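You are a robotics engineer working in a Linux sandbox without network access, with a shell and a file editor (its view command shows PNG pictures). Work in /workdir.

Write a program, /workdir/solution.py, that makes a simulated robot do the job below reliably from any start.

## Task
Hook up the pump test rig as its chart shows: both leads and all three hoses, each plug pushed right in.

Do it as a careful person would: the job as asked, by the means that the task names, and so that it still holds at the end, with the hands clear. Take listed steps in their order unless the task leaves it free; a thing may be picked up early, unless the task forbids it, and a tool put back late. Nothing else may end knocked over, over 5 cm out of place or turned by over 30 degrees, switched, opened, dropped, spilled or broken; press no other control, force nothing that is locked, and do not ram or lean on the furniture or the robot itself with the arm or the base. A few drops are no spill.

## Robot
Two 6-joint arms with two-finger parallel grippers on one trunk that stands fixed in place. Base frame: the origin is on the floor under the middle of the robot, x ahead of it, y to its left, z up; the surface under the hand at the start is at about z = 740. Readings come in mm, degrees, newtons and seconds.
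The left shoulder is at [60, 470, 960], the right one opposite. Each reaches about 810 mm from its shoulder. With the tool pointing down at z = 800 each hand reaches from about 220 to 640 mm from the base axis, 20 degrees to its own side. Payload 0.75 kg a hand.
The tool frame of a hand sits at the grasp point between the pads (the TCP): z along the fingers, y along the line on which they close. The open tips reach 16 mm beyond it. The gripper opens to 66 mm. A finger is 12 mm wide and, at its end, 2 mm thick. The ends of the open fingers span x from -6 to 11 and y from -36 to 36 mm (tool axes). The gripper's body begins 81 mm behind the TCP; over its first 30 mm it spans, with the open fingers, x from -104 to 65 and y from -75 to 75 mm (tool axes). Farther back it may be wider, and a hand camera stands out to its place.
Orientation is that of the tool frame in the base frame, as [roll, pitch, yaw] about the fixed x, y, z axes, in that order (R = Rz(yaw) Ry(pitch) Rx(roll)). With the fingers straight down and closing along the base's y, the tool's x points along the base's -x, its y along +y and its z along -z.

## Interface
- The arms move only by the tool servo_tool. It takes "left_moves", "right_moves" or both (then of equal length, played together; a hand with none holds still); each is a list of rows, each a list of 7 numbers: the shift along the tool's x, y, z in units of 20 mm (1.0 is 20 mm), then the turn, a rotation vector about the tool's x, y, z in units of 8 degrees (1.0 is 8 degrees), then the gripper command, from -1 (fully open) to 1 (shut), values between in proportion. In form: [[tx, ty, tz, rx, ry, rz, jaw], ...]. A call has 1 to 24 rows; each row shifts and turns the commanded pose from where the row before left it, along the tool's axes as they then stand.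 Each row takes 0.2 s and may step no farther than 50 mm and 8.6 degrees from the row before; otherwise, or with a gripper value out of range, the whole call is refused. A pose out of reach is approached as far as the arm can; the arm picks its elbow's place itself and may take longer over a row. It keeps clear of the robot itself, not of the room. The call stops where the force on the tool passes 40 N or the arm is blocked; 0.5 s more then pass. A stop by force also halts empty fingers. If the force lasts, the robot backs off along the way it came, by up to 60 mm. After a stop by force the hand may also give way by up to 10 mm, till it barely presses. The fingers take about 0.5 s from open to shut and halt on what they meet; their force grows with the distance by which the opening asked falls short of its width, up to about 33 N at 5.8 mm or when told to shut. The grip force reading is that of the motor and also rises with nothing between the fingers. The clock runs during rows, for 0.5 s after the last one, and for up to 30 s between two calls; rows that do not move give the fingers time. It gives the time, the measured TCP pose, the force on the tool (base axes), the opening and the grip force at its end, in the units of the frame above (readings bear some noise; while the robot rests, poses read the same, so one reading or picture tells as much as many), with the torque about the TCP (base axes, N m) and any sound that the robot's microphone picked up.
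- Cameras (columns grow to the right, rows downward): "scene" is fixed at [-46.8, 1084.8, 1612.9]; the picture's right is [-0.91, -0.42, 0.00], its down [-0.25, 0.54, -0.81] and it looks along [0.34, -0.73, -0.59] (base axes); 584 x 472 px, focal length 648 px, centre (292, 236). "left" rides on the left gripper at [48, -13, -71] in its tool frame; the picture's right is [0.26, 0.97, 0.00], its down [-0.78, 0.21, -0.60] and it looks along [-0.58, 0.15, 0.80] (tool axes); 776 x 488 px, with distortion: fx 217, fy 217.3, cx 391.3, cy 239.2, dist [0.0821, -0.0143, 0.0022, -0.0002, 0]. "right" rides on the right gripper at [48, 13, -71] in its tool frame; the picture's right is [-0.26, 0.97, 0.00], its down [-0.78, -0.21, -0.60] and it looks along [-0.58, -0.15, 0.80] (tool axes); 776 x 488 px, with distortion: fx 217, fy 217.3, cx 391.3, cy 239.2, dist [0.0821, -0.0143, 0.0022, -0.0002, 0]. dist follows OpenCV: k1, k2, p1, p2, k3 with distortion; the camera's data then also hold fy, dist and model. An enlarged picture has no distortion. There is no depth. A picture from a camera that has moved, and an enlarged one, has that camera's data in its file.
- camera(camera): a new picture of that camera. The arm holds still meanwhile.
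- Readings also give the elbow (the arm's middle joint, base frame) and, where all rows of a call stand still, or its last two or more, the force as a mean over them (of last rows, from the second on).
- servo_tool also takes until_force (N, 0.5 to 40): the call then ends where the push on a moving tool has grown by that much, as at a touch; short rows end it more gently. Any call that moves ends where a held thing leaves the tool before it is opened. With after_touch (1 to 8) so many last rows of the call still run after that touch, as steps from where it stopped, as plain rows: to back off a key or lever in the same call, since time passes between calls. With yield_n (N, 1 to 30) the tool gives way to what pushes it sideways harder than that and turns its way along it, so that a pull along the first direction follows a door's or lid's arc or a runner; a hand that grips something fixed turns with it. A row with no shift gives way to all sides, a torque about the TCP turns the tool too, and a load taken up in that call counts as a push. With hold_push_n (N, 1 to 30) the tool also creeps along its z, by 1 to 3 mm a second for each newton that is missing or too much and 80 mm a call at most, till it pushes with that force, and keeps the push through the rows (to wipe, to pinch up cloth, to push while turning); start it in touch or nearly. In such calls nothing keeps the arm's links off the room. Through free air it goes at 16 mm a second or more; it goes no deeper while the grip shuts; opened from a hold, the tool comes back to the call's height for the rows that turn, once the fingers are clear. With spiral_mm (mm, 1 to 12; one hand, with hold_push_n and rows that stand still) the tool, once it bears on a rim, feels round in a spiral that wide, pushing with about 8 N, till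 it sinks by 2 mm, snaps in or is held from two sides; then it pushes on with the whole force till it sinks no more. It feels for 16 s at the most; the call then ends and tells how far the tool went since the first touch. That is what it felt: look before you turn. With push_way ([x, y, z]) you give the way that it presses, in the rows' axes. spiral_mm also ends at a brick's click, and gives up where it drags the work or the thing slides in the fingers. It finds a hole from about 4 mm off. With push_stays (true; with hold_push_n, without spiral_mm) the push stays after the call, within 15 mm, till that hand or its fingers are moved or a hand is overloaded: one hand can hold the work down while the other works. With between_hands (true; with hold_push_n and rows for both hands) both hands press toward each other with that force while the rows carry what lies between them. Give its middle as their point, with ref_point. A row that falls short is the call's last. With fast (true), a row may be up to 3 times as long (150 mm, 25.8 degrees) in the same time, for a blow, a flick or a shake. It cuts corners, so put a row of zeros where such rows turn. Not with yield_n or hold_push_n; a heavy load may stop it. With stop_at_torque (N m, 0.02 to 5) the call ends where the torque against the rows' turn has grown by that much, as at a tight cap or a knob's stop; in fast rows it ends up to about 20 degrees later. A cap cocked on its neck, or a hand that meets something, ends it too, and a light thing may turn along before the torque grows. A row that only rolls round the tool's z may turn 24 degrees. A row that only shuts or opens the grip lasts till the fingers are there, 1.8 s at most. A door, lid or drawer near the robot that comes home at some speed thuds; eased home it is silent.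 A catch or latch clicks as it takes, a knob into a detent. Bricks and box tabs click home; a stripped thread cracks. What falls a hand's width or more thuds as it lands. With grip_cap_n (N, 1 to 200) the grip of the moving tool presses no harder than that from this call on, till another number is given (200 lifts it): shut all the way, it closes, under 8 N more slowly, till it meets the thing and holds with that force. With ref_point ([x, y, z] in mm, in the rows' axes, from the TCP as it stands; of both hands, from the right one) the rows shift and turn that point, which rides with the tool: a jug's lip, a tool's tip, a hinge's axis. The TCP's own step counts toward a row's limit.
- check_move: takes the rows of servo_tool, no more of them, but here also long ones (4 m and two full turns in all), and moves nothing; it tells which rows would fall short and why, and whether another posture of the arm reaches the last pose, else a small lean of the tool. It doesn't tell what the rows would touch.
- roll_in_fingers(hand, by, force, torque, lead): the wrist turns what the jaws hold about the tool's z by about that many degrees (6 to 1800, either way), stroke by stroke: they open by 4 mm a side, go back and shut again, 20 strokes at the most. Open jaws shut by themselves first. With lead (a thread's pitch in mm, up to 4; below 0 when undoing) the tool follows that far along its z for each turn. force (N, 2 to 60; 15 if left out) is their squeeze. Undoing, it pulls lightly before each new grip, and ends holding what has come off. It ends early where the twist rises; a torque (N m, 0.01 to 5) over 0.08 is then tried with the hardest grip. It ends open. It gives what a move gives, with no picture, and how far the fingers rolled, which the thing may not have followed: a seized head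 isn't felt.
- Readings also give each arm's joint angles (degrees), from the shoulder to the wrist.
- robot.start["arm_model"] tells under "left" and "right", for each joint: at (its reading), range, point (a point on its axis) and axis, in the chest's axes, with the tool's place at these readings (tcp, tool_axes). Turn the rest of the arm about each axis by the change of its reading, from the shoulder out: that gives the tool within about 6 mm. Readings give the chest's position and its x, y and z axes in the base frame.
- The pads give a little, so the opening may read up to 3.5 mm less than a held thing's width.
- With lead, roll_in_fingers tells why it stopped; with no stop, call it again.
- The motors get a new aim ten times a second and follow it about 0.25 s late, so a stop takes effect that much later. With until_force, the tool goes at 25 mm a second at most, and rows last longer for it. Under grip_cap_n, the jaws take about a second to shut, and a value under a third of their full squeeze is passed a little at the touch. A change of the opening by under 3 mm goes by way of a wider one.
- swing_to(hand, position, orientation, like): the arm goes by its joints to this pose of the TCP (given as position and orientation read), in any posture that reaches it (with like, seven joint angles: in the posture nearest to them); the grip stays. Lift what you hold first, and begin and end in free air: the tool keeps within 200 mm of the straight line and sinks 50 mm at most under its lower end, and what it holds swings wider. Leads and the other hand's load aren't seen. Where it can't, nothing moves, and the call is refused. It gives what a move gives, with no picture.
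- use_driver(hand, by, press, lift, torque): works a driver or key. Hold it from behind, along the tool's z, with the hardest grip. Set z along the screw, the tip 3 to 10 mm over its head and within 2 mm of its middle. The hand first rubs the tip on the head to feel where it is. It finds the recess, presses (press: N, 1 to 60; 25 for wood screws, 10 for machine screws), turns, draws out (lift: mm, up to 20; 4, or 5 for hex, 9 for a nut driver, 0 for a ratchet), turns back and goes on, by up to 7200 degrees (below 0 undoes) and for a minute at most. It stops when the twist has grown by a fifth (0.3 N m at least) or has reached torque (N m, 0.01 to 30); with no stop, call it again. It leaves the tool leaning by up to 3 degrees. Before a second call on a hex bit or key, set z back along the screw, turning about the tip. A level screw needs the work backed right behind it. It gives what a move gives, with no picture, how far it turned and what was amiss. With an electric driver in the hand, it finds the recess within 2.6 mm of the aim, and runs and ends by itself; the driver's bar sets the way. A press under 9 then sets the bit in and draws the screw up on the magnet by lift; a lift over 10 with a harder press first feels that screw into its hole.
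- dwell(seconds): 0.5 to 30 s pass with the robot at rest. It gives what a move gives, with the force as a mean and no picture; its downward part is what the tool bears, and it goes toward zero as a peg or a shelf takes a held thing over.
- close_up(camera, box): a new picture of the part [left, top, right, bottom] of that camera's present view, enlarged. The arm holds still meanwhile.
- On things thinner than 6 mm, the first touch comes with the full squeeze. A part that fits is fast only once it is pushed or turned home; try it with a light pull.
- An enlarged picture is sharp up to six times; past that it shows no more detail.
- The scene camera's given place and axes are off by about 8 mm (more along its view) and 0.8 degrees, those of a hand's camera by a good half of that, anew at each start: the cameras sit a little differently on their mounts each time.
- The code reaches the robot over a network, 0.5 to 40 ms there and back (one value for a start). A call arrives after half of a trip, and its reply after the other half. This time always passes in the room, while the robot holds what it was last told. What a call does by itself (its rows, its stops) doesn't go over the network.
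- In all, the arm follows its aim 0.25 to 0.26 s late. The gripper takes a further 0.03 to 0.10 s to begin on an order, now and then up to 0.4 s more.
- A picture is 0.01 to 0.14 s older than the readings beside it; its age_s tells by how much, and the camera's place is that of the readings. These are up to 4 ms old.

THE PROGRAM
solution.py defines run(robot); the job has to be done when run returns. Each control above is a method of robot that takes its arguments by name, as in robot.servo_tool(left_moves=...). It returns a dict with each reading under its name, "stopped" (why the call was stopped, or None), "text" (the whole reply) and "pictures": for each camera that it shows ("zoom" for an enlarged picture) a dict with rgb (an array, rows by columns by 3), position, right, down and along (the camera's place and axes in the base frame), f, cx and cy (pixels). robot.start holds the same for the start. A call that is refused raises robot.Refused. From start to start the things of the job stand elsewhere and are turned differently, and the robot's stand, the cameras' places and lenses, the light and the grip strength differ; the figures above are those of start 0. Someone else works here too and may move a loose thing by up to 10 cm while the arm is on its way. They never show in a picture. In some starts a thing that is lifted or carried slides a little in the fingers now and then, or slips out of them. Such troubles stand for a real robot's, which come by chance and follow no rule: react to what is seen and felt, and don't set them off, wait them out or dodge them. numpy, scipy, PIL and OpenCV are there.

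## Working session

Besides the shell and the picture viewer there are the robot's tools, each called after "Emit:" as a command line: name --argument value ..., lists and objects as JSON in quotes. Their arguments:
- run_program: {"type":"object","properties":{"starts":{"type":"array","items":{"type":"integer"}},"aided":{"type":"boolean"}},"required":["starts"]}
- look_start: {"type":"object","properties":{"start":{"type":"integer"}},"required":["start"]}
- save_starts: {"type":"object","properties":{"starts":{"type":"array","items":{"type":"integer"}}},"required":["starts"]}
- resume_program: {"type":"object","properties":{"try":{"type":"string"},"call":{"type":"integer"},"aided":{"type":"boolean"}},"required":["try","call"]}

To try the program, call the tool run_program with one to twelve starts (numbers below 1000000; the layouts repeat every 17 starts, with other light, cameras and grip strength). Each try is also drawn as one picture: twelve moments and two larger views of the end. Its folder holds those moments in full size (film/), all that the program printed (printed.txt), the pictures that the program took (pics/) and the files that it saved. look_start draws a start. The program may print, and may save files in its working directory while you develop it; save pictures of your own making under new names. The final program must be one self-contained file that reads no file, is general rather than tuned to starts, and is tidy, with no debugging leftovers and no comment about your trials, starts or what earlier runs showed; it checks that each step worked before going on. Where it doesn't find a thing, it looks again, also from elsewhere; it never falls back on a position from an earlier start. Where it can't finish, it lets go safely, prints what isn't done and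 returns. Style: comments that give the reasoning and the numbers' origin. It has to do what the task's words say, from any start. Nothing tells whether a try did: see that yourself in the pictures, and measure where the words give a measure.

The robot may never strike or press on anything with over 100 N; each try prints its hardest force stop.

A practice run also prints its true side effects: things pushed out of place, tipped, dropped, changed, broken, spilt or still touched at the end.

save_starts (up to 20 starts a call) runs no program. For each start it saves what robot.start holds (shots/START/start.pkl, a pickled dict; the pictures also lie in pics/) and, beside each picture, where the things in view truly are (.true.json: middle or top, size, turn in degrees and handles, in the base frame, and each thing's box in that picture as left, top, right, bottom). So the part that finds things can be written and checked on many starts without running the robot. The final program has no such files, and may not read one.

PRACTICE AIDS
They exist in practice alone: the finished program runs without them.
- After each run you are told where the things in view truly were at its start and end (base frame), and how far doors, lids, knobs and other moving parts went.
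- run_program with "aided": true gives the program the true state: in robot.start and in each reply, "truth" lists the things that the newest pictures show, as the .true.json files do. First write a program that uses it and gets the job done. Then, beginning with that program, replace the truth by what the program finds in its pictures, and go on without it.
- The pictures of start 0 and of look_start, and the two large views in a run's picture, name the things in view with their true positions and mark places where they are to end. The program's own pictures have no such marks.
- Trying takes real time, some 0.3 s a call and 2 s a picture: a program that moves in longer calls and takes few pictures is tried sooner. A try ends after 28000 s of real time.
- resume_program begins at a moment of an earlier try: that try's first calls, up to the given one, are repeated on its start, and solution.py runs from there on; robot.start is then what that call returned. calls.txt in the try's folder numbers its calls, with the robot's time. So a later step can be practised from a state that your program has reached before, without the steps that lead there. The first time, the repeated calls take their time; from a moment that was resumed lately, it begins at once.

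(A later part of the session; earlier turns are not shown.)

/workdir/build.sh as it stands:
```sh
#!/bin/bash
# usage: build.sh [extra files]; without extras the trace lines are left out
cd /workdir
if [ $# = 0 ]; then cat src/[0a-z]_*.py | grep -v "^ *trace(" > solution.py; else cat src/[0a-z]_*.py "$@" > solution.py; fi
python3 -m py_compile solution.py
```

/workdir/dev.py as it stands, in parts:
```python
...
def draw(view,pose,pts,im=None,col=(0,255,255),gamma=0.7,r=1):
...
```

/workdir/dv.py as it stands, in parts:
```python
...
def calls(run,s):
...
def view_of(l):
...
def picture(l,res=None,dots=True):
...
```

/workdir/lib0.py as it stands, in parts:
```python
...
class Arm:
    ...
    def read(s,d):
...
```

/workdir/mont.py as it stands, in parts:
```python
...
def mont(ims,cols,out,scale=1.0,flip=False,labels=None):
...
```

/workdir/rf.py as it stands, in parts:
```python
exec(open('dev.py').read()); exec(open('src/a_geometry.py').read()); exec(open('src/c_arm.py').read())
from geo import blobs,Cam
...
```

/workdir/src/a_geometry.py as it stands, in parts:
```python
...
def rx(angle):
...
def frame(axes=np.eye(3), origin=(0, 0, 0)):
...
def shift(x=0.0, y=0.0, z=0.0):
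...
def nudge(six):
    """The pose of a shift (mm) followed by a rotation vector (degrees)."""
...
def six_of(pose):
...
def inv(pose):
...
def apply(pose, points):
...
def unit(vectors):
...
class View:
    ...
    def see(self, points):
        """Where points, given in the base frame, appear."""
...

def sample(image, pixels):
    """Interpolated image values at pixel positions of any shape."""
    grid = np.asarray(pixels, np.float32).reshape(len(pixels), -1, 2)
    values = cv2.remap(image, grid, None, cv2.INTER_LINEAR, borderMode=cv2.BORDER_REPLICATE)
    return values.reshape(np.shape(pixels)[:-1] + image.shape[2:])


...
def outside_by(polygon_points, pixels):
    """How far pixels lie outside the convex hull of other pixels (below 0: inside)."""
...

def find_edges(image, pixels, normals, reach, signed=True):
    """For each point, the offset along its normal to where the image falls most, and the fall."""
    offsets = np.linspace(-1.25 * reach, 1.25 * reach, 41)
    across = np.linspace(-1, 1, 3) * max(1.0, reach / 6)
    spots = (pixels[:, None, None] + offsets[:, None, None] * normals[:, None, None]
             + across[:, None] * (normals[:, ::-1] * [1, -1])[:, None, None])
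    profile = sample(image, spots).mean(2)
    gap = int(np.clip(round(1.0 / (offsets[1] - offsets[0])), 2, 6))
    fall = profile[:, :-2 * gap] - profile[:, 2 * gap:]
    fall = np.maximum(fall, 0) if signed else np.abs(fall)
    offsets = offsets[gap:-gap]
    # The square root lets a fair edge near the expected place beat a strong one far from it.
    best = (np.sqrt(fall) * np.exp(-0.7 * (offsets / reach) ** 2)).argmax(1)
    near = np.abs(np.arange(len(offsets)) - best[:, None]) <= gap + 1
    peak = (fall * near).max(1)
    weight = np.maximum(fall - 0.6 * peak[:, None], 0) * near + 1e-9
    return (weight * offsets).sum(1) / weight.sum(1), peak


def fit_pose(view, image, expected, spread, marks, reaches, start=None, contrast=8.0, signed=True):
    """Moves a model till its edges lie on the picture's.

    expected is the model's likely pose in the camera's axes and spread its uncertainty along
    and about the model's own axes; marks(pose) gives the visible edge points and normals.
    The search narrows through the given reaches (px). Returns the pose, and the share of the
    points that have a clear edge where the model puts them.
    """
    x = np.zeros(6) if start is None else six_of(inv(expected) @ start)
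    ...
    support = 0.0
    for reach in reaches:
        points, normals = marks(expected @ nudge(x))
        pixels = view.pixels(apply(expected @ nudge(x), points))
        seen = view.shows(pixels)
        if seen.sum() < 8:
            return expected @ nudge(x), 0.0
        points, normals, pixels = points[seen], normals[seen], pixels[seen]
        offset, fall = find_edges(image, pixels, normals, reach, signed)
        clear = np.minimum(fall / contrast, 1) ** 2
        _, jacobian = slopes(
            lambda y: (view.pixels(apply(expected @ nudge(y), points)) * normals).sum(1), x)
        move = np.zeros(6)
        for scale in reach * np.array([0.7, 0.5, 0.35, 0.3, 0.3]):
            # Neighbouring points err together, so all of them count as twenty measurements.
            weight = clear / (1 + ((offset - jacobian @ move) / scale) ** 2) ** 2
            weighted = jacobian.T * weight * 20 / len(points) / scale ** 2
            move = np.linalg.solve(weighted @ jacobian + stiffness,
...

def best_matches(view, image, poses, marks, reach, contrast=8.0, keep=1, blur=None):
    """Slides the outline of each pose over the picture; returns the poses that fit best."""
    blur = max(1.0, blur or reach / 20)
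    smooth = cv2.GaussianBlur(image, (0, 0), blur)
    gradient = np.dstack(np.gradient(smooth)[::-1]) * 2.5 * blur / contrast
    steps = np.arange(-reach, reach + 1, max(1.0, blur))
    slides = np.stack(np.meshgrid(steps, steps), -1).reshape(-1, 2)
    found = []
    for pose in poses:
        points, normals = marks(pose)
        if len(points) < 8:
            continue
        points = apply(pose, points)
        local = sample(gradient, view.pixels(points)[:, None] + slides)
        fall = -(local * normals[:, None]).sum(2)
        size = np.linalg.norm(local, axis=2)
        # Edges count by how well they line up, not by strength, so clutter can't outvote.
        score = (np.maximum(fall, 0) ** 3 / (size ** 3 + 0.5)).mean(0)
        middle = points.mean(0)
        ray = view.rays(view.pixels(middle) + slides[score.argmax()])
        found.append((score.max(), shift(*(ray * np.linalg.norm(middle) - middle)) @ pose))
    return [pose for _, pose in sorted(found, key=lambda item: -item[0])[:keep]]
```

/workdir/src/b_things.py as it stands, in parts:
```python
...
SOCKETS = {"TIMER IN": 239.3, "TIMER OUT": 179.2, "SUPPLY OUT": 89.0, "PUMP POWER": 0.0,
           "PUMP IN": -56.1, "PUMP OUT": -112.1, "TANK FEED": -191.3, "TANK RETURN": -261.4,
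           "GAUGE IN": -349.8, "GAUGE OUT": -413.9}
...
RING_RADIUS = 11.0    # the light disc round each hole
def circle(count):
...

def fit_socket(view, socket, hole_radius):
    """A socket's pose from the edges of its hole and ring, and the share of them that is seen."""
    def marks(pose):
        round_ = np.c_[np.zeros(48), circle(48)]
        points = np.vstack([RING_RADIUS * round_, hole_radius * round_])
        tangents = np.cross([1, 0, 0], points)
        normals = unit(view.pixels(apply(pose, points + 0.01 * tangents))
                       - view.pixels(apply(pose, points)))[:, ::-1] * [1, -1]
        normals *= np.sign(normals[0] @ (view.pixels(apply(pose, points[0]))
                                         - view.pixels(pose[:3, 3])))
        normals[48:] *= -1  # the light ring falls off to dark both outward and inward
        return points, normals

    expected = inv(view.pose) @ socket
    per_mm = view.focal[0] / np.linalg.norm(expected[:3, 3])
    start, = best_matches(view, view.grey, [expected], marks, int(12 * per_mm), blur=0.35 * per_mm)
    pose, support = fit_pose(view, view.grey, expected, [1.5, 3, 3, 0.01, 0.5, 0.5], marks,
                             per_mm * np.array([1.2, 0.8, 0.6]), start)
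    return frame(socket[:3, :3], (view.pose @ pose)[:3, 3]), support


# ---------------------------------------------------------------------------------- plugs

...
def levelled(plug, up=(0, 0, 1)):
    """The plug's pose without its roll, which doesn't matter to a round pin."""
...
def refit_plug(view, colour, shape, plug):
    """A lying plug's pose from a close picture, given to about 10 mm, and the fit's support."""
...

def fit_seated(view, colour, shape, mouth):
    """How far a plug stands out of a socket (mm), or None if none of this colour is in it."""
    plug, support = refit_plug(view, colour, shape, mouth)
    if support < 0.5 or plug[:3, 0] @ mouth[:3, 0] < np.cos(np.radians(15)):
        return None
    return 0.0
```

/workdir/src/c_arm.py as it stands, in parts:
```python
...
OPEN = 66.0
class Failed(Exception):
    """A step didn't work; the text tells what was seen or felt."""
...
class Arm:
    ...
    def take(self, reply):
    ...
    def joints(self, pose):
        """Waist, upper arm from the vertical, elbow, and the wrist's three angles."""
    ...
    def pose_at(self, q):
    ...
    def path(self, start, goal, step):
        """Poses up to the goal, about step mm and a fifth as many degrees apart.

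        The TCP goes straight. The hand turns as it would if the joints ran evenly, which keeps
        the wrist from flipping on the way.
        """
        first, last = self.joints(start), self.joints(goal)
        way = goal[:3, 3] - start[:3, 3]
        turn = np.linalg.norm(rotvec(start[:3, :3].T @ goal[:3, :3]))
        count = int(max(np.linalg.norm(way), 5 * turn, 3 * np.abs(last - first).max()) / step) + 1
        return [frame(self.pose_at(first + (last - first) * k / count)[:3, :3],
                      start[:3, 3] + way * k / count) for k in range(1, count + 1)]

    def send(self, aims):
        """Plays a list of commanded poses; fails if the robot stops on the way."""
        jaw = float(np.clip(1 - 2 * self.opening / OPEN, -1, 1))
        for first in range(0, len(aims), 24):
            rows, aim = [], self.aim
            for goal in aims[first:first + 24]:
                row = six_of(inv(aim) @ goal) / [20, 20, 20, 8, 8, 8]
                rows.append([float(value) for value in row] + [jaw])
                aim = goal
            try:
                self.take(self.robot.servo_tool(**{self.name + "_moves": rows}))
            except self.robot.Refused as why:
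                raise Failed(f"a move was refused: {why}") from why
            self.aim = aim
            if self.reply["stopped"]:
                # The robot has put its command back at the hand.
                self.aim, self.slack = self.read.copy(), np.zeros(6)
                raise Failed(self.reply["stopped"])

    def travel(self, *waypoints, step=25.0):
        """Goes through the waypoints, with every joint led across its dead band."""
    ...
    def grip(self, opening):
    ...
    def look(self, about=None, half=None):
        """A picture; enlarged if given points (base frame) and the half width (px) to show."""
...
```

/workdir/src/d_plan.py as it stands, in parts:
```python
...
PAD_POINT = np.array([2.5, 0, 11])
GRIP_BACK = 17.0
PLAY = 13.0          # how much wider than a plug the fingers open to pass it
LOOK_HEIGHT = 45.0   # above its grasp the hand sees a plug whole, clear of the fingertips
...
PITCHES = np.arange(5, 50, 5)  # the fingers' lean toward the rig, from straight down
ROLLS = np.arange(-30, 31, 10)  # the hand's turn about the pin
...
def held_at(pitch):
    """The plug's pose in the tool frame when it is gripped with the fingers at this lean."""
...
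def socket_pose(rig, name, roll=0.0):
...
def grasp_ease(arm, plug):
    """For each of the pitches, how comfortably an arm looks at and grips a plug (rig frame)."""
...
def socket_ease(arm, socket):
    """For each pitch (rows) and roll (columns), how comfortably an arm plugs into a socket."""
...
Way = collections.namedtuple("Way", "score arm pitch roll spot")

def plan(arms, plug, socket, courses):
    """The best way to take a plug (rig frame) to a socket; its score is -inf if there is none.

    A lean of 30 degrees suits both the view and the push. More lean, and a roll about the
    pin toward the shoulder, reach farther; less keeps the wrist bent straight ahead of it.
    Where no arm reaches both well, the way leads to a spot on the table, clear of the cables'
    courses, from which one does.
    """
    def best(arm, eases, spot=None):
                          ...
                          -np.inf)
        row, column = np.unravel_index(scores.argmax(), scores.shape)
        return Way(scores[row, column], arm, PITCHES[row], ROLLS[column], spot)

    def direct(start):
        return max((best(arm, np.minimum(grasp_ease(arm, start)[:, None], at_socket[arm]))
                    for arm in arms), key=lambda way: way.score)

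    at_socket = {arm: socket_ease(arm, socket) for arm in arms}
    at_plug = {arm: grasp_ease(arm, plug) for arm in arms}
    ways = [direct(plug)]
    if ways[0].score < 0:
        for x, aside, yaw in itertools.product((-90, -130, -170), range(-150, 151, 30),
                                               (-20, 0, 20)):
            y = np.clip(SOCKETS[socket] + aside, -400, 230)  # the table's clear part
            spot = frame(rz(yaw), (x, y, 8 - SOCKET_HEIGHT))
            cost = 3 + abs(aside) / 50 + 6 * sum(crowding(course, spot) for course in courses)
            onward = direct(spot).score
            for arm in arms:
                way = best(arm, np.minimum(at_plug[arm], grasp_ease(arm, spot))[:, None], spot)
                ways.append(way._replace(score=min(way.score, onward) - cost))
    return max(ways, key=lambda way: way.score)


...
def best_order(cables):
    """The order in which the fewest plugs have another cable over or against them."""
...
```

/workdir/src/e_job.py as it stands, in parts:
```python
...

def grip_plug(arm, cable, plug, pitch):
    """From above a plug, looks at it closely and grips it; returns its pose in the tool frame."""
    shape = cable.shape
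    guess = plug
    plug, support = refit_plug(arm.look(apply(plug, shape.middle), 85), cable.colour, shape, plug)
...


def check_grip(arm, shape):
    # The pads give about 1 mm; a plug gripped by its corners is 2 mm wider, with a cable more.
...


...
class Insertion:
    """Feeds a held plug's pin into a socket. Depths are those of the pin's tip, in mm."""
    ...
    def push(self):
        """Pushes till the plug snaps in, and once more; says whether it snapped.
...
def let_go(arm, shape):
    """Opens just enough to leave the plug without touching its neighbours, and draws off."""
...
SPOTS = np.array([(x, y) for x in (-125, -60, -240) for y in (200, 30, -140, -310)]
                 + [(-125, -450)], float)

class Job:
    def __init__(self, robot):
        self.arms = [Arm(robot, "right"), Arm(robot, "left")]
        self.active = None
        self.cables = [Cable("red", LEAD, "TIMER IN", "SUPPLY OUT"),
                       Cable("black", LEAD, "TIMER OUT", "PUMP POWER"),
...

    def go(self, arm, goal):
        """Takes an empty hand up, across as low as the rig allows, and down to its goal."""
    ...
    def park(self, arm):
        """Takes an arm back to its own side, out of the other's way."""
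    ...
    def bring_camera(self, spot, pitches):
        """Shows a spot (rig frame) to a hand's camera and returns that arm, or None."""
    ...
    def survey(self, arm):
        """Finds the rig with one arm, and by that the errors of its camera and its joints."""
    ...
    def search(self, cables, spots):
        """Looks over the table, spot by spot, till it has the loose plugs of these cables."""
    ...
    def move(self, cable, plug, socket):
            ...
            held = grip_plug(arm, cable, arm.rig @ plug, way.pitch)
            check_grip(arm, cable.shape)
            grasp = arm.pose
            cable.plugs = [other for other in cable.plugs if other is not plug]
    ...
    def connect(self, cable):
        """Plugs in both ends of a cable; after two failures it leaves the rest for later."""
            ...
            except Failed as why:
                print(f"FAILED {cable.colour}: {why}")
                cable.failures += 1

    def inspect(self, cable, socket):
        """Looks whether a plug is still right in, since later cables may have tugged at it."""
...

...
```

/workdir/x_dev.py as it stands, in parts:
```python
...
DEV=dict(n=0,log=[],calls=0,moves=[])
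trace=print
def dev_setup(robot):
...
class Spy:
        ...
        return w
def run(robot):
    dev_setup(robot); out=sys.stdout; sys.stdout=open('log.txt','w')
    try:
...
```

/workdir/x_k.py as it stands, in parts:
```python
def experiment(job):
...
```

View /workdir/tmp/m.png

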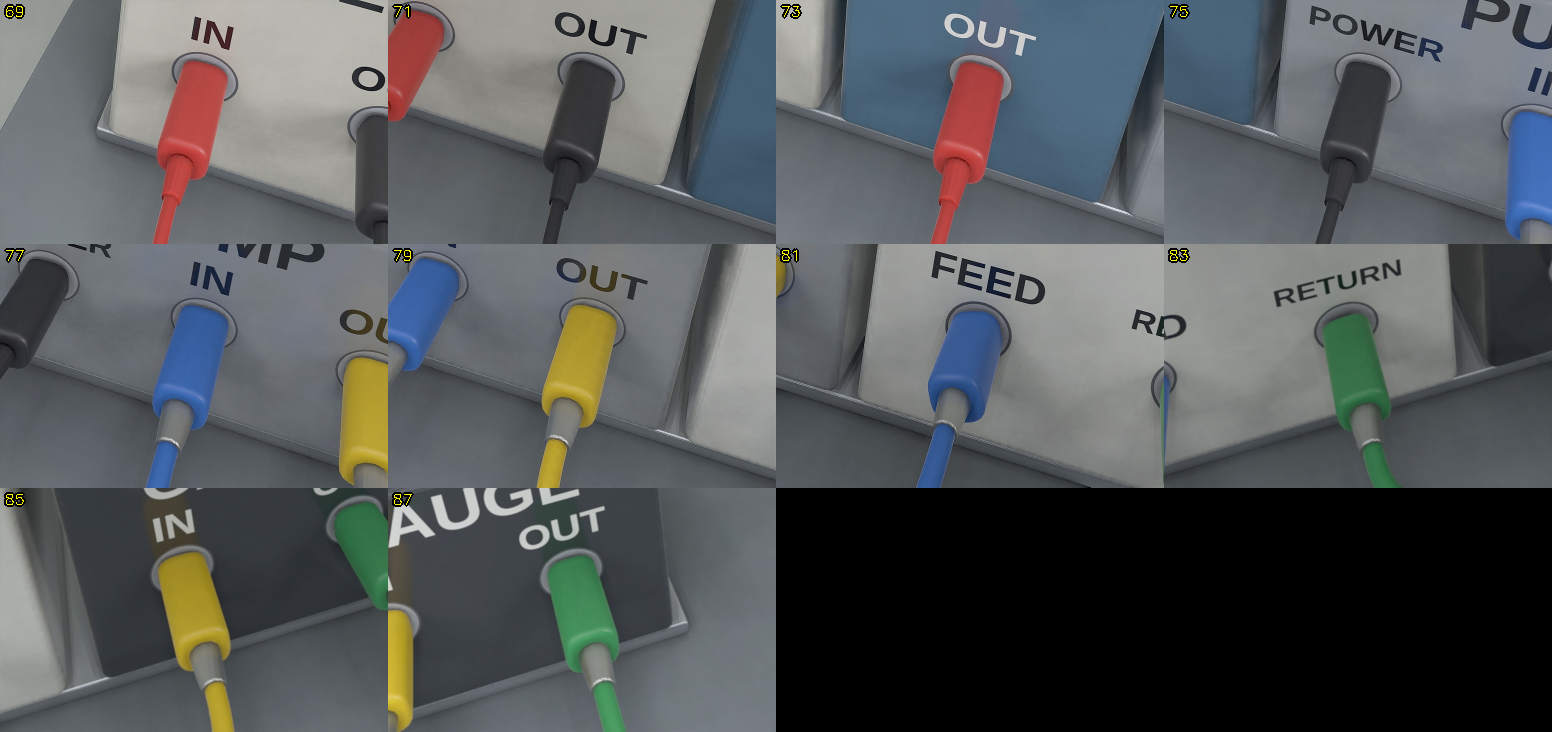

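```bash
cd /workdir && awk '/^== |\] *== /{print} /^    p/{print}' runs/015_start1/log.txt | cut -c1-120 | awk '/==/{n=0; print; next} {a[n++]=$0} /snap/{print a[n-3]; print a[n-2]; print $0; getline; print}' ; echo; awk '/^== |\] *== /{print} /^    p/{print}' runs/015_start12/log.txt | cut -c1-120 | awk '/==/{n=0; print; next} {a[n++]=$0} /snap/{print a[n-2]; print $0; getline; print}'
```

```text
== blue PUMP IN 11.2 left 35 0 
    p 8 [ 9.3 -0.7  0.7] [-13.7   3.5   0.2] 
    p 11 [ 9.8 -0.5  0.7] [-15.5   3.8  -0.1] 
    p 13 [12.7 -0.2  0.9] [-13.9   0.8  -2.8] snap
    p 12 [13.9 -0.3  0.7] [-21.1   5.3   1.7] 
== blue TANK FEED 4.5 left 40 -20 
    p 7 [9.6 0.1 0.6] [-15.    7.5   3.1] 
    p 10 [11.2  0.3  0.7] [-14.    4.7   0.6] 
    p 10 [13.4  0.1  0.9] [-14.6   5.8  -1.2] snap
    p 10 [14.3  0.3  0.8] [-16.5   6.7   1.2] 
== black TIMER OUT 9.4 left 30 10 
    p 3 [ 4.5 -0.3  0.1] [-12.9   1.1   5.9] 
    p 4 [ 6.  -0.4  0.4] [-12.    2.2   3.5] 
    p 5 [ 8.2 -0.1  0.5] [-13.9   1.7   3.7] snap
    p 4 [ 8.3 -0.1  0.4] [-17.3   1.7   6.8] 
== black PUMP POWER 5.1 left 20 0 
    p 4 [ 5.1 -0.1  0.1] [-9.5  2.6  2.3] 
    p 5 [ 5.3 -0.1 -0.1] [-14.3   4.6   4.7] 
    p 8 [ 8.  -0.1  0.2] [-12.7   4.6  -1.5] snap
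    p 7 [ 9.3 -0.1  0. ] [-15.1   4.1   0.6] 
== red TIMER IN 1.0 left 20 0 
    p 2 [ 3.6 -0.3  0.2] [-11.2  -0.7   4.4] 
    p 4 [ 4.5 -0.1  0.3] [-12.8  -0.1   4.8] 
    p 6 [ 7.  -0.5  0.5] [-10.4  -0.1   0.1] snap
    p 5 [ 8.4 -0.4  0.2] [-15.9   0.9   3.6] 
== red SUPPLY OUT 4.8 left 10 0 ('RELAY', array([-90. ,  59. , -43.3,   0. ,   0. ,   0. ]))
== red SUPPLY OUT 4.6 left 20 0 
    p 5 [ 4.5 -0.7  0.3] [-13.4   3.5   3.3] 
    p 6 [ 6.  -0.8  0.3] [-12.7   2.    0.4] 
    p 7 [ 8.4 -0.6  0.3] [-13.3   3.3  -1.1] snap
    p 7 [ 8.7 -0.6  0. ] [-19.1   4.    2.6] 
== green GAUGE OUT 8.7 right 40 0 
    p 11 [10.3  0.9  0.3] [-16.8  -0.3  -0.5] 
    p 13 [10.5  0.9  0.3] [-18.2  -2.2  -1.2] 
    p 15 [13.   0.8  0.6] [-14.3   0.   -4.9] snap
    p 15 [14.4  0.7  0.4] [-19.6  -0.8  -1.4] 
== green TANK RETURN 5.9 right 25 0 
    p 8 [11.  -0.3  0.2] [-14.4  -5.3   1.3] 
    p 9 [12.7 -0.4  0.2] [-16.2  -5.8   1.2] 
    p 9 [15.5 -0.3  0.2] [-15.1  -5.2   0.5] snap
    p 8 [15.8 -0.3  0.1] [-19.4  -8.5   1.8] 
== yellow GAUGE IN 9.3 right 40 0 
== yellow PUMP OUT 11.2 left 35 0 
    p 8 [ 9.6 -0.6  0.5] [-15.1   6.3   1.2] 
    p 10 [10.1 -0.5  0.6] [-15.8   3.4   0.3] 
    p 13 [13.2 -0.4  0.9] [-12.7   1.4  -2.8] snap
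    p 11 [14.2 -0.4  0.6] [-17.3   4.1  -0.3] 
== yellow GAUGE IN 9.0 right 40 0 
== yellow GAUGE IN 8.4 right 40 0 
    p 8 [10.2 -0.4  0.2] [-13.9  -3.7   1.9] 
    p 9 [11.3 -0.3  0.2] [-12.1  -1.4   0.1] 
    p 11 [14.1 -0.4  0.1] [-14.8  -3.5   0.1] snap
    p 10 [14.5 -0.4 -0. ] [-18.7  -4.4   1.7] 

== black TIMER OUT -0.7 left 40 0 
== black PUMP POWER 4.6 left 45 0 
    p 6 [ 6.9 -0.6 -0.2] [-11.6   3.    3.2] 
    p 6 [ 8.3 -0.6 -0.4] [-11.4   3.7   1.4] snap
    p 7 [ 9.2 -0.5 -0.7] [-14.3   6.5   3.6] 
== black TIMER OUT 1.8 left 40 0 
    p 8 [ 8.2  0.2 -0.9] [-10.1   1.2  -1.7] 
    p 9 [ 9.8 -0.  -1. ] [-12.7   0.7  -3.2] snap
    p 10 [10.3 -0.  -1.3] [-25.8   3.6   2.6] 
== blue PUMP IN 11.0 left 35 0 
    p 9 [10.  -0.5 -0.1] [-15.4   6.7   2. ] 
    p 11 [13.2 -0.5 -0.2] [-13.6   4.3  -1. ] snap
    p 10 [14.2 -0.5 -0.2] [-16.7   6.5   1.1] 
== blue TANK FEED 9.8 right 30 0 
    p 10 [10.8 -0.6 -1.1] [-16.   -6.    0.6] 
    p 12 [15.4 -0.7  1.1] [-13.   -2.8  -0.4] snap
    p 8 [15.9 -0.5  0.5] [-18.3  -8.2   4. ] 
== yellow GAUGE IN 6.2 right 40 0 
    p 11 [10.  -0.7  0.2] [-15.9  -2.   -0.2] 
    p 14 [13.1 -0.7  0.7] [-11.8   0.3  -4.7] snap
    p 12 [14.3 -1.   0.4] [-16.8  -2.4  -0.2] 
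== green TANK RETURN 11.2 right 35 0 
    p 10 [12.2 -1.   0. ] [-13.1  -3.5  -0.5] 
    p 11 [14.9 -1.3 -0.2] [-17.   -2.6   1.6] snap
    p 10 [15.  -1.3 -0.2] [-20.4  -7.6   3. ] 
== green GAUGE OUT 7.7 right 40 -10 
    p 8 [11.1 -0.   0.3] [-12.9  -2.7   1.5] 
    p 9 [13.1 -0.3  0.1] [-13.9  -2.1  -0.3] snap
    p 9 [13.8 -0.3  0.2] [-18.4  -3.4   3.5] 
== red SUPPLY OUT 11.1 left 35 0 
    p 9 [ 8.7 -0.3 -0.2] [-12.    1.8  -1. ] 
    p 9 [ 9.6 -0.3  0. ] [-12.2   2.4  -2.1] snap
    p 11 [10.5 -0.5 -0.3] [-18.2   3.3   0.4] 
== red TIMER IN 5.7 left 35 10 
    p 7 [ 7.5 -0.5  0.2] [-10.4   0.7   0.2] 
    p 7 [ 9.5 -0.4 -0. ] [-13.5   1.7   0.7] snap
    p 7 [ 9.8 -0.4 -0.2] [-18.7   1.8   4.8] 
== yellow PUMP OUT 8.3 right 35 10 
    p 9 [11.1 -0.6 -0.1] [-16.8  -7.    2.8] 
    p 12 [14.5 -0.7 -0.1] [-15.6  -4.8  -0.2] snap
    p 9 [15.4 -0.5 -0.2] [-18.1 -10.7   2. ] 
```

```bash
cd /workdir && python3 - <<'EOF'
import re
p='src/b_things.py'; s=open(p).read()
old=s[s.index('def fit_socket('):s.index('# ---------------------------------------------------------------------------------- plugs')]
new='''def circle_marks(view, pose, radius):
    """Points round a circle in a socket's face, with their outward normals in the picture."""
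    points = radius * np.c_[np.zeros(48), circle(48)]
    pixels = view.pixels(apply(pose, points))
    normals = unit(np.roll(pixels, -1, 0) - np.roll(pixels, 1, 0))[:, ::-1] * [1, -1]
    return points, normals * np.sign(normals[0] @ (pixels[0] - pixels[24]))


def fit_ring(view, socket, marks, reach):
    """A socket's pose, given to within reach (mm), and the share of its edges that is seen."""
    expected = inv(view.pose) @ socket
    per_mm = view.focal[0] / np.linalg.norm(expected[:3, 3])
    start, = best_matches(view, view.grey, [expected], marks, int(reach * per_mm),
                          blur=0.35 * per_mm)
    pose, support = fit_pose(view, view.grey, expected, [1.5, 3, 3, 0.01, 0.5, 0.5], marks,
                             per_mm * np.array([1.2, 0.8, 0.6]), start)
    return frame(socket[:3, :3], (view.pose @ pose)[:3, 3]), support


def fit_socket(view, socket, hole_radius):
    """An empty socket's pose from the edges of its hole and its ring, and the fit's support."""
    def marks(pose):
        ring, outward = circle_marks(view, pose, RING_RADIUS)
        hole, inward = circle_marks(view, pose, hole_radius)
        # The light ring falls off to dark both outward and inward.
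        return np.vstack([ring, hole]), np.vstack([outward, -inward])

    return fit_ring(view, socket, marks, 12)


'''
s=s.replace(old,new)
old=s[s.index('def fit_seated('):]
new='''def fit_seated(view, colour, shape, mouth):
    """How far a plug stands out of a socket (mm), or None if none of this colour shows in it."""
    plug, support = refit_plug(view, colour, shape, mouth)
    if support < 0.5 or plug[:3, 0] @ mouth[:3, 0] < np.cos(np.radians(15)):
        return None
    body = view.see(apply(plug, shape.body))

    def marks(pose):
        points, normals = circle_marks(view, pose, RING_RADIUS)
        free = outside_by(body, view.pixels(apply(pose, points))) > 3
        return points[free], normals[free]

    ring, support = fit_ring(view, frame(mouth[:3, :3], plug[:3, 3]), marks, 5)
    # One picture doesn't tell distance well, so only the offset across the line of sight counts.
    ways = np.stack([mouth[:3, 0], plug[:3, 3] - view.pose[:3, 3]], 1)
    gap = np.linalg.lstsq(ways, (ring - plug)[:3, 3], rcond=None)[0][0]
    view.dbg = plug, ring, support
    return gap if support > 0.3 else None
'''
s=s.replace(old,new)
open(p,'w').write(s)
EOF
cat > t7.py <<'EOF'
exec(open('dv.py').read())
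np.set_printoptions(precision=1)
ims=[]
for s in sys.argv[2:]:
    C=calls(int(sys.argv[1]),int(s)); out=[]
    for n,l in C.items():
        if l['fn']=='fit_seated':
            v=view_of(l); g=fit_seated(v,*l['args']); 
            if not hasattr(v,'dbg'): out.append('None'); continue
            plug,ring,sup=v.dbg; m=l['args'][2]
            ang=np.degrees(np.arcsin(unit(m[:3,3]-v.pose[:3,3])@m[:3,0]))
            print(s,n,l['args'][0],'gap',None if g is None else round(g,2),'sup %.2f'%sup,'angle %.0f'%ang,six_of(inv(m)@plug),(inv(m)@ring)[:3,3])
            P=inv(v.pose)@plug; im=draw(v,P,l['args'][1].marks(v,P)[0][::2],r=1.5); im=draw(v,inv(v.pose)@ring,11*np.c_[np.zeros(24),circle(24)],im,col=(255,0,255),r=1.5)
            c=v.see(plug[:3,3]).astype(int); ims.append(im[max(0,c[1]-170):c[1]+80,max(0,c[0]-110):c[0]+110])
mont(ims[:30],10,'tmp/m.png',.8,flip=True)
EOF
OMP_NUM_THREADS=1 python3 t7.py 15 1 7 12
```

```text
1 70 red gap -0.55 sup 0.74 angle 38 [ 1.1  0.7  1.6  0.  -0.2  0.3] [ 2.1  0.7 -0.3]
1 72 black gap -0.51 sup 0.85 angle 38 [ 0.8  0.8 -0.1  0.  -0.9  0.8] [ 2.3  0.8 -2.5]
1 74 red gap -0.57 sup 0.56 angle 38 [ 0.2  0.8  0.9 -0.   0.2  0.9] [ 0.7  0.7 -0.4]
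1 76 black gap -0.48 sup 1.00 angle 38 [ 1.7  0.8 -0.5  0.  -1.   0.1] [ 2.1  0.9 -1.6]
1 78 blue gap -0.27 sup 1.00 angle 39 [ 1.4  1.1 -0.9 -0.   0.9  0.2] [ 2.4  1.1 -2.4]
1 80 yellow gap -0.31 sup 1.00 angle 39 [ 2.2  0.7 -1.1 -0.   0.7  0.2] [ 3.1  0.8 -2.6]
1 82 blue gap -0.45 sup 0.56 angle 49 [-0.   0.8  0.5  0.   1.8 -0.5] [ 0.7  0.7 -0.5]
1 84 green gap 1.45 sup 0.69 angle 40 [ 0.4 -0.3 -1.   0.   0.4 -0.8] [ 1.6 -0.4 -0.7]
1 86 yellow gap -0.02 sup 1.00 angle 39 [ 1.4 -0.4 -0.9  0.   1.8 -0.1] [ 1.9 -0.6 -1.6]
1 88 green gap 0.13 sup 1.00 angle 40 [ 1.  -0.6 -0.9 -0.   2.4  0.4] [ 1.8 -0.7 -1.7]
7 62 red gap -0.52 sup 1.00 angle 39 [ 1.4  1.   0.   0.  -1.4  0.3] [ 3.4  1.1 -3. ]
7 64 black gap -0.49 sup 1.00 angle 38 [ 2.5  0.5 -1.2  0.  -0.5  0.1] [ 4.2  0.7 -3.8]
7 66 red gap 0.1 sup 0.55 angle 38 [ 0.2  0.9  0.4 -0.  -1.8 -0.9] [ 1.   0.8 -0.4]
7 68 black gap -0.3 sup 1.00 angle 38 [ 2.   0.6 -0.9  0.  -0.1  0.3] [ 2.2  0.6 -1.5]
7 70 blue gap -0.24 sup 1.00 angle 38 [ 2.2  0.8 -1.2 -0.   0.7  0.2] [ 2.9  0.9 -2.4]
7 72 yellow gap -0.18 sup 1.00 angle 38 [ 2.3  0.8 -1.1 -0.   0.6  0.1] [ 2.9  0.8 -2.2]
7 74 blue gap -0.51 sup 0.59 angle 49 [ 1.   0.6  0.6 -0.   1.7  0. ] [ 1.9  0.6 -0.7]
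7 76 green gap -0.48 sup 0.75 angle 38 [ 2.3 -1.  -1.3 -0.  -0.3 -0.1] [ 3.5 -1.3 -3.4]
7 78 yellow gap -0.28 sup 1.00 angle 38 [ 1.7 -0.7 -1.   0.   0.3 -0.2] [ 2.2 -0.9 -2. ]
7 80 green gap -0.35 sup 1.00 angle 38 [ 1.  -1.1 -0.6  0.   0.9 -0. ] [ 1.6 -1.2 -1.8]
12 64 red gap -0.53 sup 1.00 angle 40 [ 1.   0.6  0.3  0.  -0.6  0. ] [ 2.8  0.7 -2.6]
12 66 black gap -0.16 sup 1.00 angle 39 [ 0.7  0.7  0.1 -0.   0.6  0.6] [ 2.7  0.8 -2.5]
12 68 red gap -0.65 sup 0.58 angle 38 [ 0.7  0.8  1.   0.   0.3 -0. ] [ 1.2  0.8 -0.5]
12 70 black gap -0.13 sup 1.00 angle 39 [ 0.9  0.9 -0.1 -0.   1.1  0.2] [ 1.9  0.9 -1.5]
12 72 blue gap -0.19 sup 1.00 angle 39 [ 1.7  0.9 -1.1 -0.   0.6  0.3] [ 2.5  1.  -2.3]
12 74 yellow gap -0.23 sup 1.00 angle 39 [ 1.8  1.1 -1.9  0.   0.1 -0.2] [ 2.5  1.  -3. ]
12 76 blue gap -0.61 sup 0.59 angle 37 [ 2.   0.1 -0.8 -0.   0.4  0. ] [ 2.6 -0.1 -2.5]
12 78 green gap 0.69 sup 0.62 angle 37 [ 0.3 -0.1 -0.8 -0.   0.7  0.2] [ 1.2 -0.2 -1. ]
12 80 yellow gap -0.18 sup 1.00 angle 37 [ 1.4  0.1 -0.6  0.   1.1 -0.1] [ 2.1 -0.1 -1.7]
12 82 green gap -0.17 sup 1.00 angle 37 [ 1.1  0.  -0.4  0.   0.5 -0.2] [ 1.8 -0.1 -1.7]
```

View /workdir/tmp/m.png

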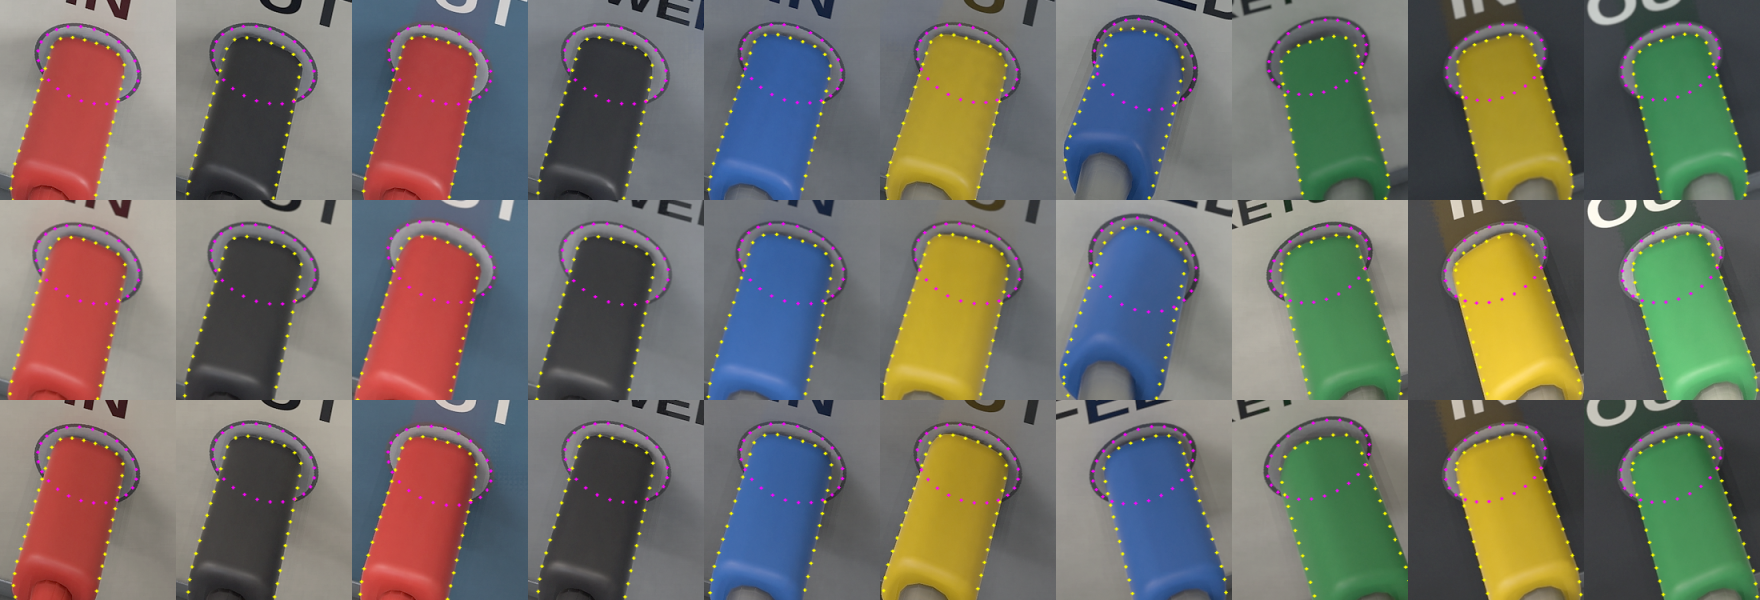

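```bash
cd /workdir && cp -r src tmp/src_015 && python3 - <<'EOF'
def sub(p,a,b):
    s=open(p).read(); assert s.count(a)==1,(p,a,s.count(a)); open(p,'w').write(s.replace(a,b))
def between(p,a,b,new):
    s=open(p).read(); i=s.index(a); j=len(s) if b is None else s.index(b,i); open(p,'w').write(s[:i]+new+s[j:])
p='src/a_geometry.py'
sub(p,'def find_edges(image, pixels, normals, reach, signed=True):','def find_edges(image, pixels, normals, reach):')
sub(p,'''    fall = profile[:, :-2 * gap] - profile[:, 2 * gap:]
    fall = np.maximum(fall, 0) if signed else np.abs(fall)
''','''    fall = np.maximum(profile[:, :-2 * gap] - profile[:, 2 * gap:], 0)
''')
sub(p,'reaches, start=None, contrast=8.0, signed=True):','reaches, start=None):')
sub(p,'find_edges(image, pixels, normals, reach, signed)','find_edges(image, pixels, normals, reach)')
sub(p,'np.minimum(fall / contrast, 1)','np.minimum(fall / CONTRAST, 1)')
sub(p,'marks, reach, contrast=8.0, keep=1, blur=None)','marks, reach, keep=1, blur=None)')
sub(p,'2.5 * blur / contrast','2.5 * blur / CONTRAST')
sub(p,'''def sample(image, pixels):''','''CONTRAST = 8.0  # the step in grey levels that counts as a clear edge, some three times the grain


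def sample(image, pixels):''')
p='src/b_things.py'
between(p,"    ring, support = fit_ring(view, frame(mouth[:3, :3], plug[:3, 3]), marks, 5)",None,'''    ring, support = fit_ring(view, mouth, marks, 8)
    # One picture doesn't tell distance well, so only the offset across the line of sight counts.
    ways = np.stack([mouth[:3, 0], mouth[:3, 1], plug[:3, 3] - view.pose[:3, 3]], 1)
    gap, aside, _ = np.linalg.solve(ways, (ring - plug)[:3, 3])
    # The ring's fitted edge is its chamfer's, which lies 0.4 mm before the plug's seat.
    return gap + 0.4 if support > 0.3 and abs(aside) < 2.5 else None
''')
p='src/c_arm.py'
between(p,"        first, last = self.joints(start), self.joints(goal)\n        way","    def send(",'''        first, last = self.joints(start), self.joints(goal)
        way = goal[:3, 3] - start[:3, 3]
        count = int(max(np.linalg.norm(way), 4 * np.linalg.norm(last - first)) / step) + 1
        return [frame(self.pose_at(first + (last - first) * k / count)[:3, :3],
                      start[:3, 3] + way * k / count) for k in range(1, count + 1)]

''')
sub(p,'about step mm and a fifth as many degrees apart','at most step mm and a quarter as many degrees apart')
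between(p,"        for first in range(0, len(aims), 24):","            try:\n                self.take(self.robot.servo",'''        stops = [self.aim]
        for goal in aims:
            # A row may step 50 mm and 8.6 degrees; a longer step is cut into equal parts.
            start, step = stops[-1], six_of(inv(stops[-1]) @ goal)
            parts = int(max(np.linalg.norm(step[:3]) / 45, np.linalg.norm(step[3:]) / 8)) + 1
            stops += [start @ nudge(step * k / parts) for k in range(1, parts + 1)]
        for first in range(0, len(stops) - 1, 24):
            part = stops[first:first + 25]
            rows = [(six_of(inv(start) @ goal) / [20, 20, 20, 8, 8, 8]).tolist() + [jaw]
                    for start, goal in zip(part, part[1:])]
''')
sub(p,"            self.aim = aim\n","            self.aim = part[-1]\n")
p='src/d_plan.py'
between(p,'def plan(arms','    at_socket = {','''def best_way(arm, eases, spot=None):
    """The pitch and roll to choose, given their eases; the score is -inf if none will do.

    A lean of 30 degrees suits both the view and the push. More lean, and a roll about the
    pin toward the shoulder, reach farther; less keeps the wrist bent straight ahead of it.
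    """
    scores = np.where(eases >= 0, eases - 0.15 * (abs(PITCHES[:, None] - 30) + abs(ROLLS)), -np.inf)
    row, column = np.unravel_index(scores.argmax(), scores.shape)
    return Way(scores[row, column], arm, PITCHES[row], ROLLS[column], spot)


def plan(arms, plug, socket, courses):
    """The best way to take a plug (rig frame) to a socket.

    Where no grip suits both well, the way leads to a spot on the table, clear of the cables'
    courses, at which the plug can be gripped anew.
    """
    def direct(start):
        return max((best_way(arm, np.minimum(grasp_ease(arm, start)[:, None], at_socket[arm]))
                    for arm in arms), key=lambda way: way.score)

''')
sub(p,"way = best(arm, np.minimum(at_plug[arm], grasp_ease(arm, spot))[:, None], spot)","way = best_way(arm, np.minimum(at_plug[arm], grasp_ease(arm, spot))[:, None], spot)")
p='src/e_job.py'
between(p,'def grip_plug(','def check_grip(','''def grip_plug(arm, cable, guess, pitch, roll=0.0):
    """From above a plug, looks at it closely and grips it; returns its pose in the tool frame."""
    shape = cable.shape
    plug, support = refit_plug(arm.look(apply(guess, shape.middle), 85), cable.colour, shape, guess)
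    trace(' refit', round(support, 2), six_of(inv(levelled(guess)) @ plug), round(plug[2, 3], 1))
    if support < 0.5:
        cable.duds.append(inv(arm.rig) @ guess)
        raise Failed("the plug doesn't show where it was seen")
    plug, tool = plug @ frame(rx(roll)), inv(held_at(pitch))
    arm.grip(shape.width + PLAY)
    arm.travel(plug @ shift(z=22) @ tool, step=10)
    for _ in range(3):
        arm.travel(plug @ tool, step=8)
        off = apply(inv(plug) @ arm.pose, PAD_POINT) + [GRIP_BACK, 0, 0]
        trace(' off', off, arm.force)
        if np.abs(off).max() < 3:
            arm.grip(0)
            trace(' grip', arm.width)
            check_grip(arm, shape)
            return held_at(pitch) @ shift(-off[0], 0, -off[2])
    raise Failed("the fingers don't get down beside the plug")


''')
sub(p,"            check_grip(arm, cable.shape)\n            grasp = arm.pose","            grasp = arm.pose")
between(p,'    def inspect(',None,'''    def measure(self, cable, socket):
        """How far a socket's plug stands out (mm), or None if it shows from neither side."""
        for pitches in ((30, 40, 20), (45, 55, 15)):
            arm = self.bring_camera([-15, SOCKETS[socket], 0], pitches)
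            if arm is not None:
                mouth = socket_pose(arm.rig, socket)
                view = arm.look(apply(mouth, [-15, 0, 0]), 65)
                gap = fit_seated(view, cable.colour, cable.shape, mouth)
                trace('inspect', socket, gap and round(gap, 2))
                if gap is not None:
                    return gap
        return None

    def press_home(self, cable, socket, gap):
        """Grips a plug that stands out of its socket and pushes it in."""
        way = max((best_way(arm, socket_ease(arm, socket)) for arm in self.arms),
                  key=lambda way: way.score)
        trace('== PRESS', cable.colour, socket, round(way.score, 1), way.arm.name, way.pitch, way.roll)
        arm, plug = way.arm, socket_pose(way.arm.rig, socket, way.roll) @ shift(-gap)
        self.go(arm, plug @ shift(z=LOOK_HEIGHT) @ inv(held_at(way.pitch)))
        try:
            held = grip_plug(arm, cable, plug, way.pitch, way.roll)
            Insertion(arm, cable.shape, held, arm.pose @ held @ shift(gap)).push()
        finally:
            let_go(arm, cable.shape)

    def inspect(self, cable, socket):
        """Sees to it that a plug is still right in, since later cables may have tugged at it."""
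        for presses_left in (2, 1, 0):
            gap = self.measure(cable, socket)
            if gap is None:
                cable.seated.discard(socket)
                return
            cable.seated.add(socket)
            if gap < HOME:
                self.confirmed.add(socket)
                return
            if presses_left:
                self.press_home(cable, socket, gap)

    def work(self):
        for arm in self.arms:
            self.park(arm)
        for arm in self.arms:
            self.survey(arm)
        self.search(self.cables, SPOTS[:4])
        owners = {socket: cable for cable in self.cables for socket in cable.sockets}
        for _ in range(4):
            self.confirmed.clear()
            for cable in best_order([cable for cable in self.cables if cable.free]):
                self.connect(cable)
            for socket in SOCKETS:
                try:
                    self.inspect(owners[socket], socket)
                except Failed as why:
                    print(f"Setback at {socket}: {why}")
            if len(self.confirmed) == len(SOCKETS):
                break

    def clear_away(self):
        """Leaves both hands open and away from the rig."""
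        if self.active is not None:
            self.active.grip(OPEN)
            self.park(self.active)


def run(robot):
    job = Job(robot)
    for step in (job.work, job.clear_away):
        try:
            step()
        except Failed as why:
            print(f"Gave up: {why}")
    missing = [f"{cable.colour} in {socket}" for cable in job.cables for socket in cable.sockets
               if socket not in job.confirmed]
    print("Not done: " + ", ".join(missing) if missing else "All ten plugs are seen right in.")
''')
sub(p,'print(f"FAILED {cable.colour}: {why}")','print(f"Setback with the {cable.colour} cable: {why}")')
sub(p,"        self.active = None\n        self.cables","        self.active = None      # the arm that is over the table\n        self.confirmed = set()  # the sockets whose plugs were last seen right in\n        self.cables")
sub(p,"class Job:\n","""# A latched plug can slide 2 mm; its gap is measured to 0.3 mm, so this much counts as right in.
HOME = 0.8


class Job:
""")
p='x_dev.py'
between(p,'def run(robot):',None,'''real_run=run
def run(robot):
    dev_setup(robot); out=sys.stdout; sys.stdout=open('log.txt','w')
    try:
        if 'experiment' in globals(): experiment(Job(Spy(robot)))
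        else: real_run(Spy(robot))
    except Exception: traceback.print_exc(file=sys.stdout); print(traceback.format_exc()[-600:],file=out)
    finally:
        pickle.dump(DEV['log'],open('log.pkl','wb')); pickle.dump(DEV['moves'],open('moves.pkl','wb')); sys.stdout.close(); sys.stdout=out
    txt=open('log.txt').read()
    print(txt.splitlines()[-1],'missed',txt.count('MISSED'),'relay',txt.count('RELAY'),'press',txt.count('PRESS'),'stops',txt.count('STOPPED'),'heard',[l.split(None,2)[2] for l in txt.splitlines() if l.startswith('HEARD')],'calls',DEV['calls'],[l[l.index('Setback')+8:][:80] for l in txt.splitlines() if 'Setback' in l])
''')
EOF
sed -i 's/v=view_of(l); g=fit_seated.*/v=view_of(l); g=fit_seated(v,*l["args"]); out.append(g)/; /dbg/d; /ang=/d; /print(s,n/d; /P=inv/d; /c=v.see/d; s/^mont.*//' t7.py; echo "    print(s,np.array(out,float).round(2).tolist())" >> t7.py; OMP_NUM_THREADS=1 python3 t7.py 15 1 7 12; ./build.sh x_dev.py
```

```text
1 [-0.2, -0.19, -0.18, -0.09, 0.08, -0.01, -0.1, 1.83, 0.38, 0.53]
7 [-0.29, -0.3, 0.49, 0.09, 0.11, 0.18, -0.19, -0.23, 0.11, 0.05]
12 [-0.24, 0.15, -0.26, 0.26, 0.18, 0.13, -0.26, 1.06, 0.21, 0.22]
```

```bash
cd /workdir && sed -i 's/stops = \[self.aim\]/poses = [self.aim]/; s/stops\[-1\]/poses[-1]/g; s/stops += /poses += /; s/len(stops)/len(poses)/; s/part = stops\[/part = poses[/' src/c_arm.py && ./build.sh x_dev.py
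```

```text
(no output)
```

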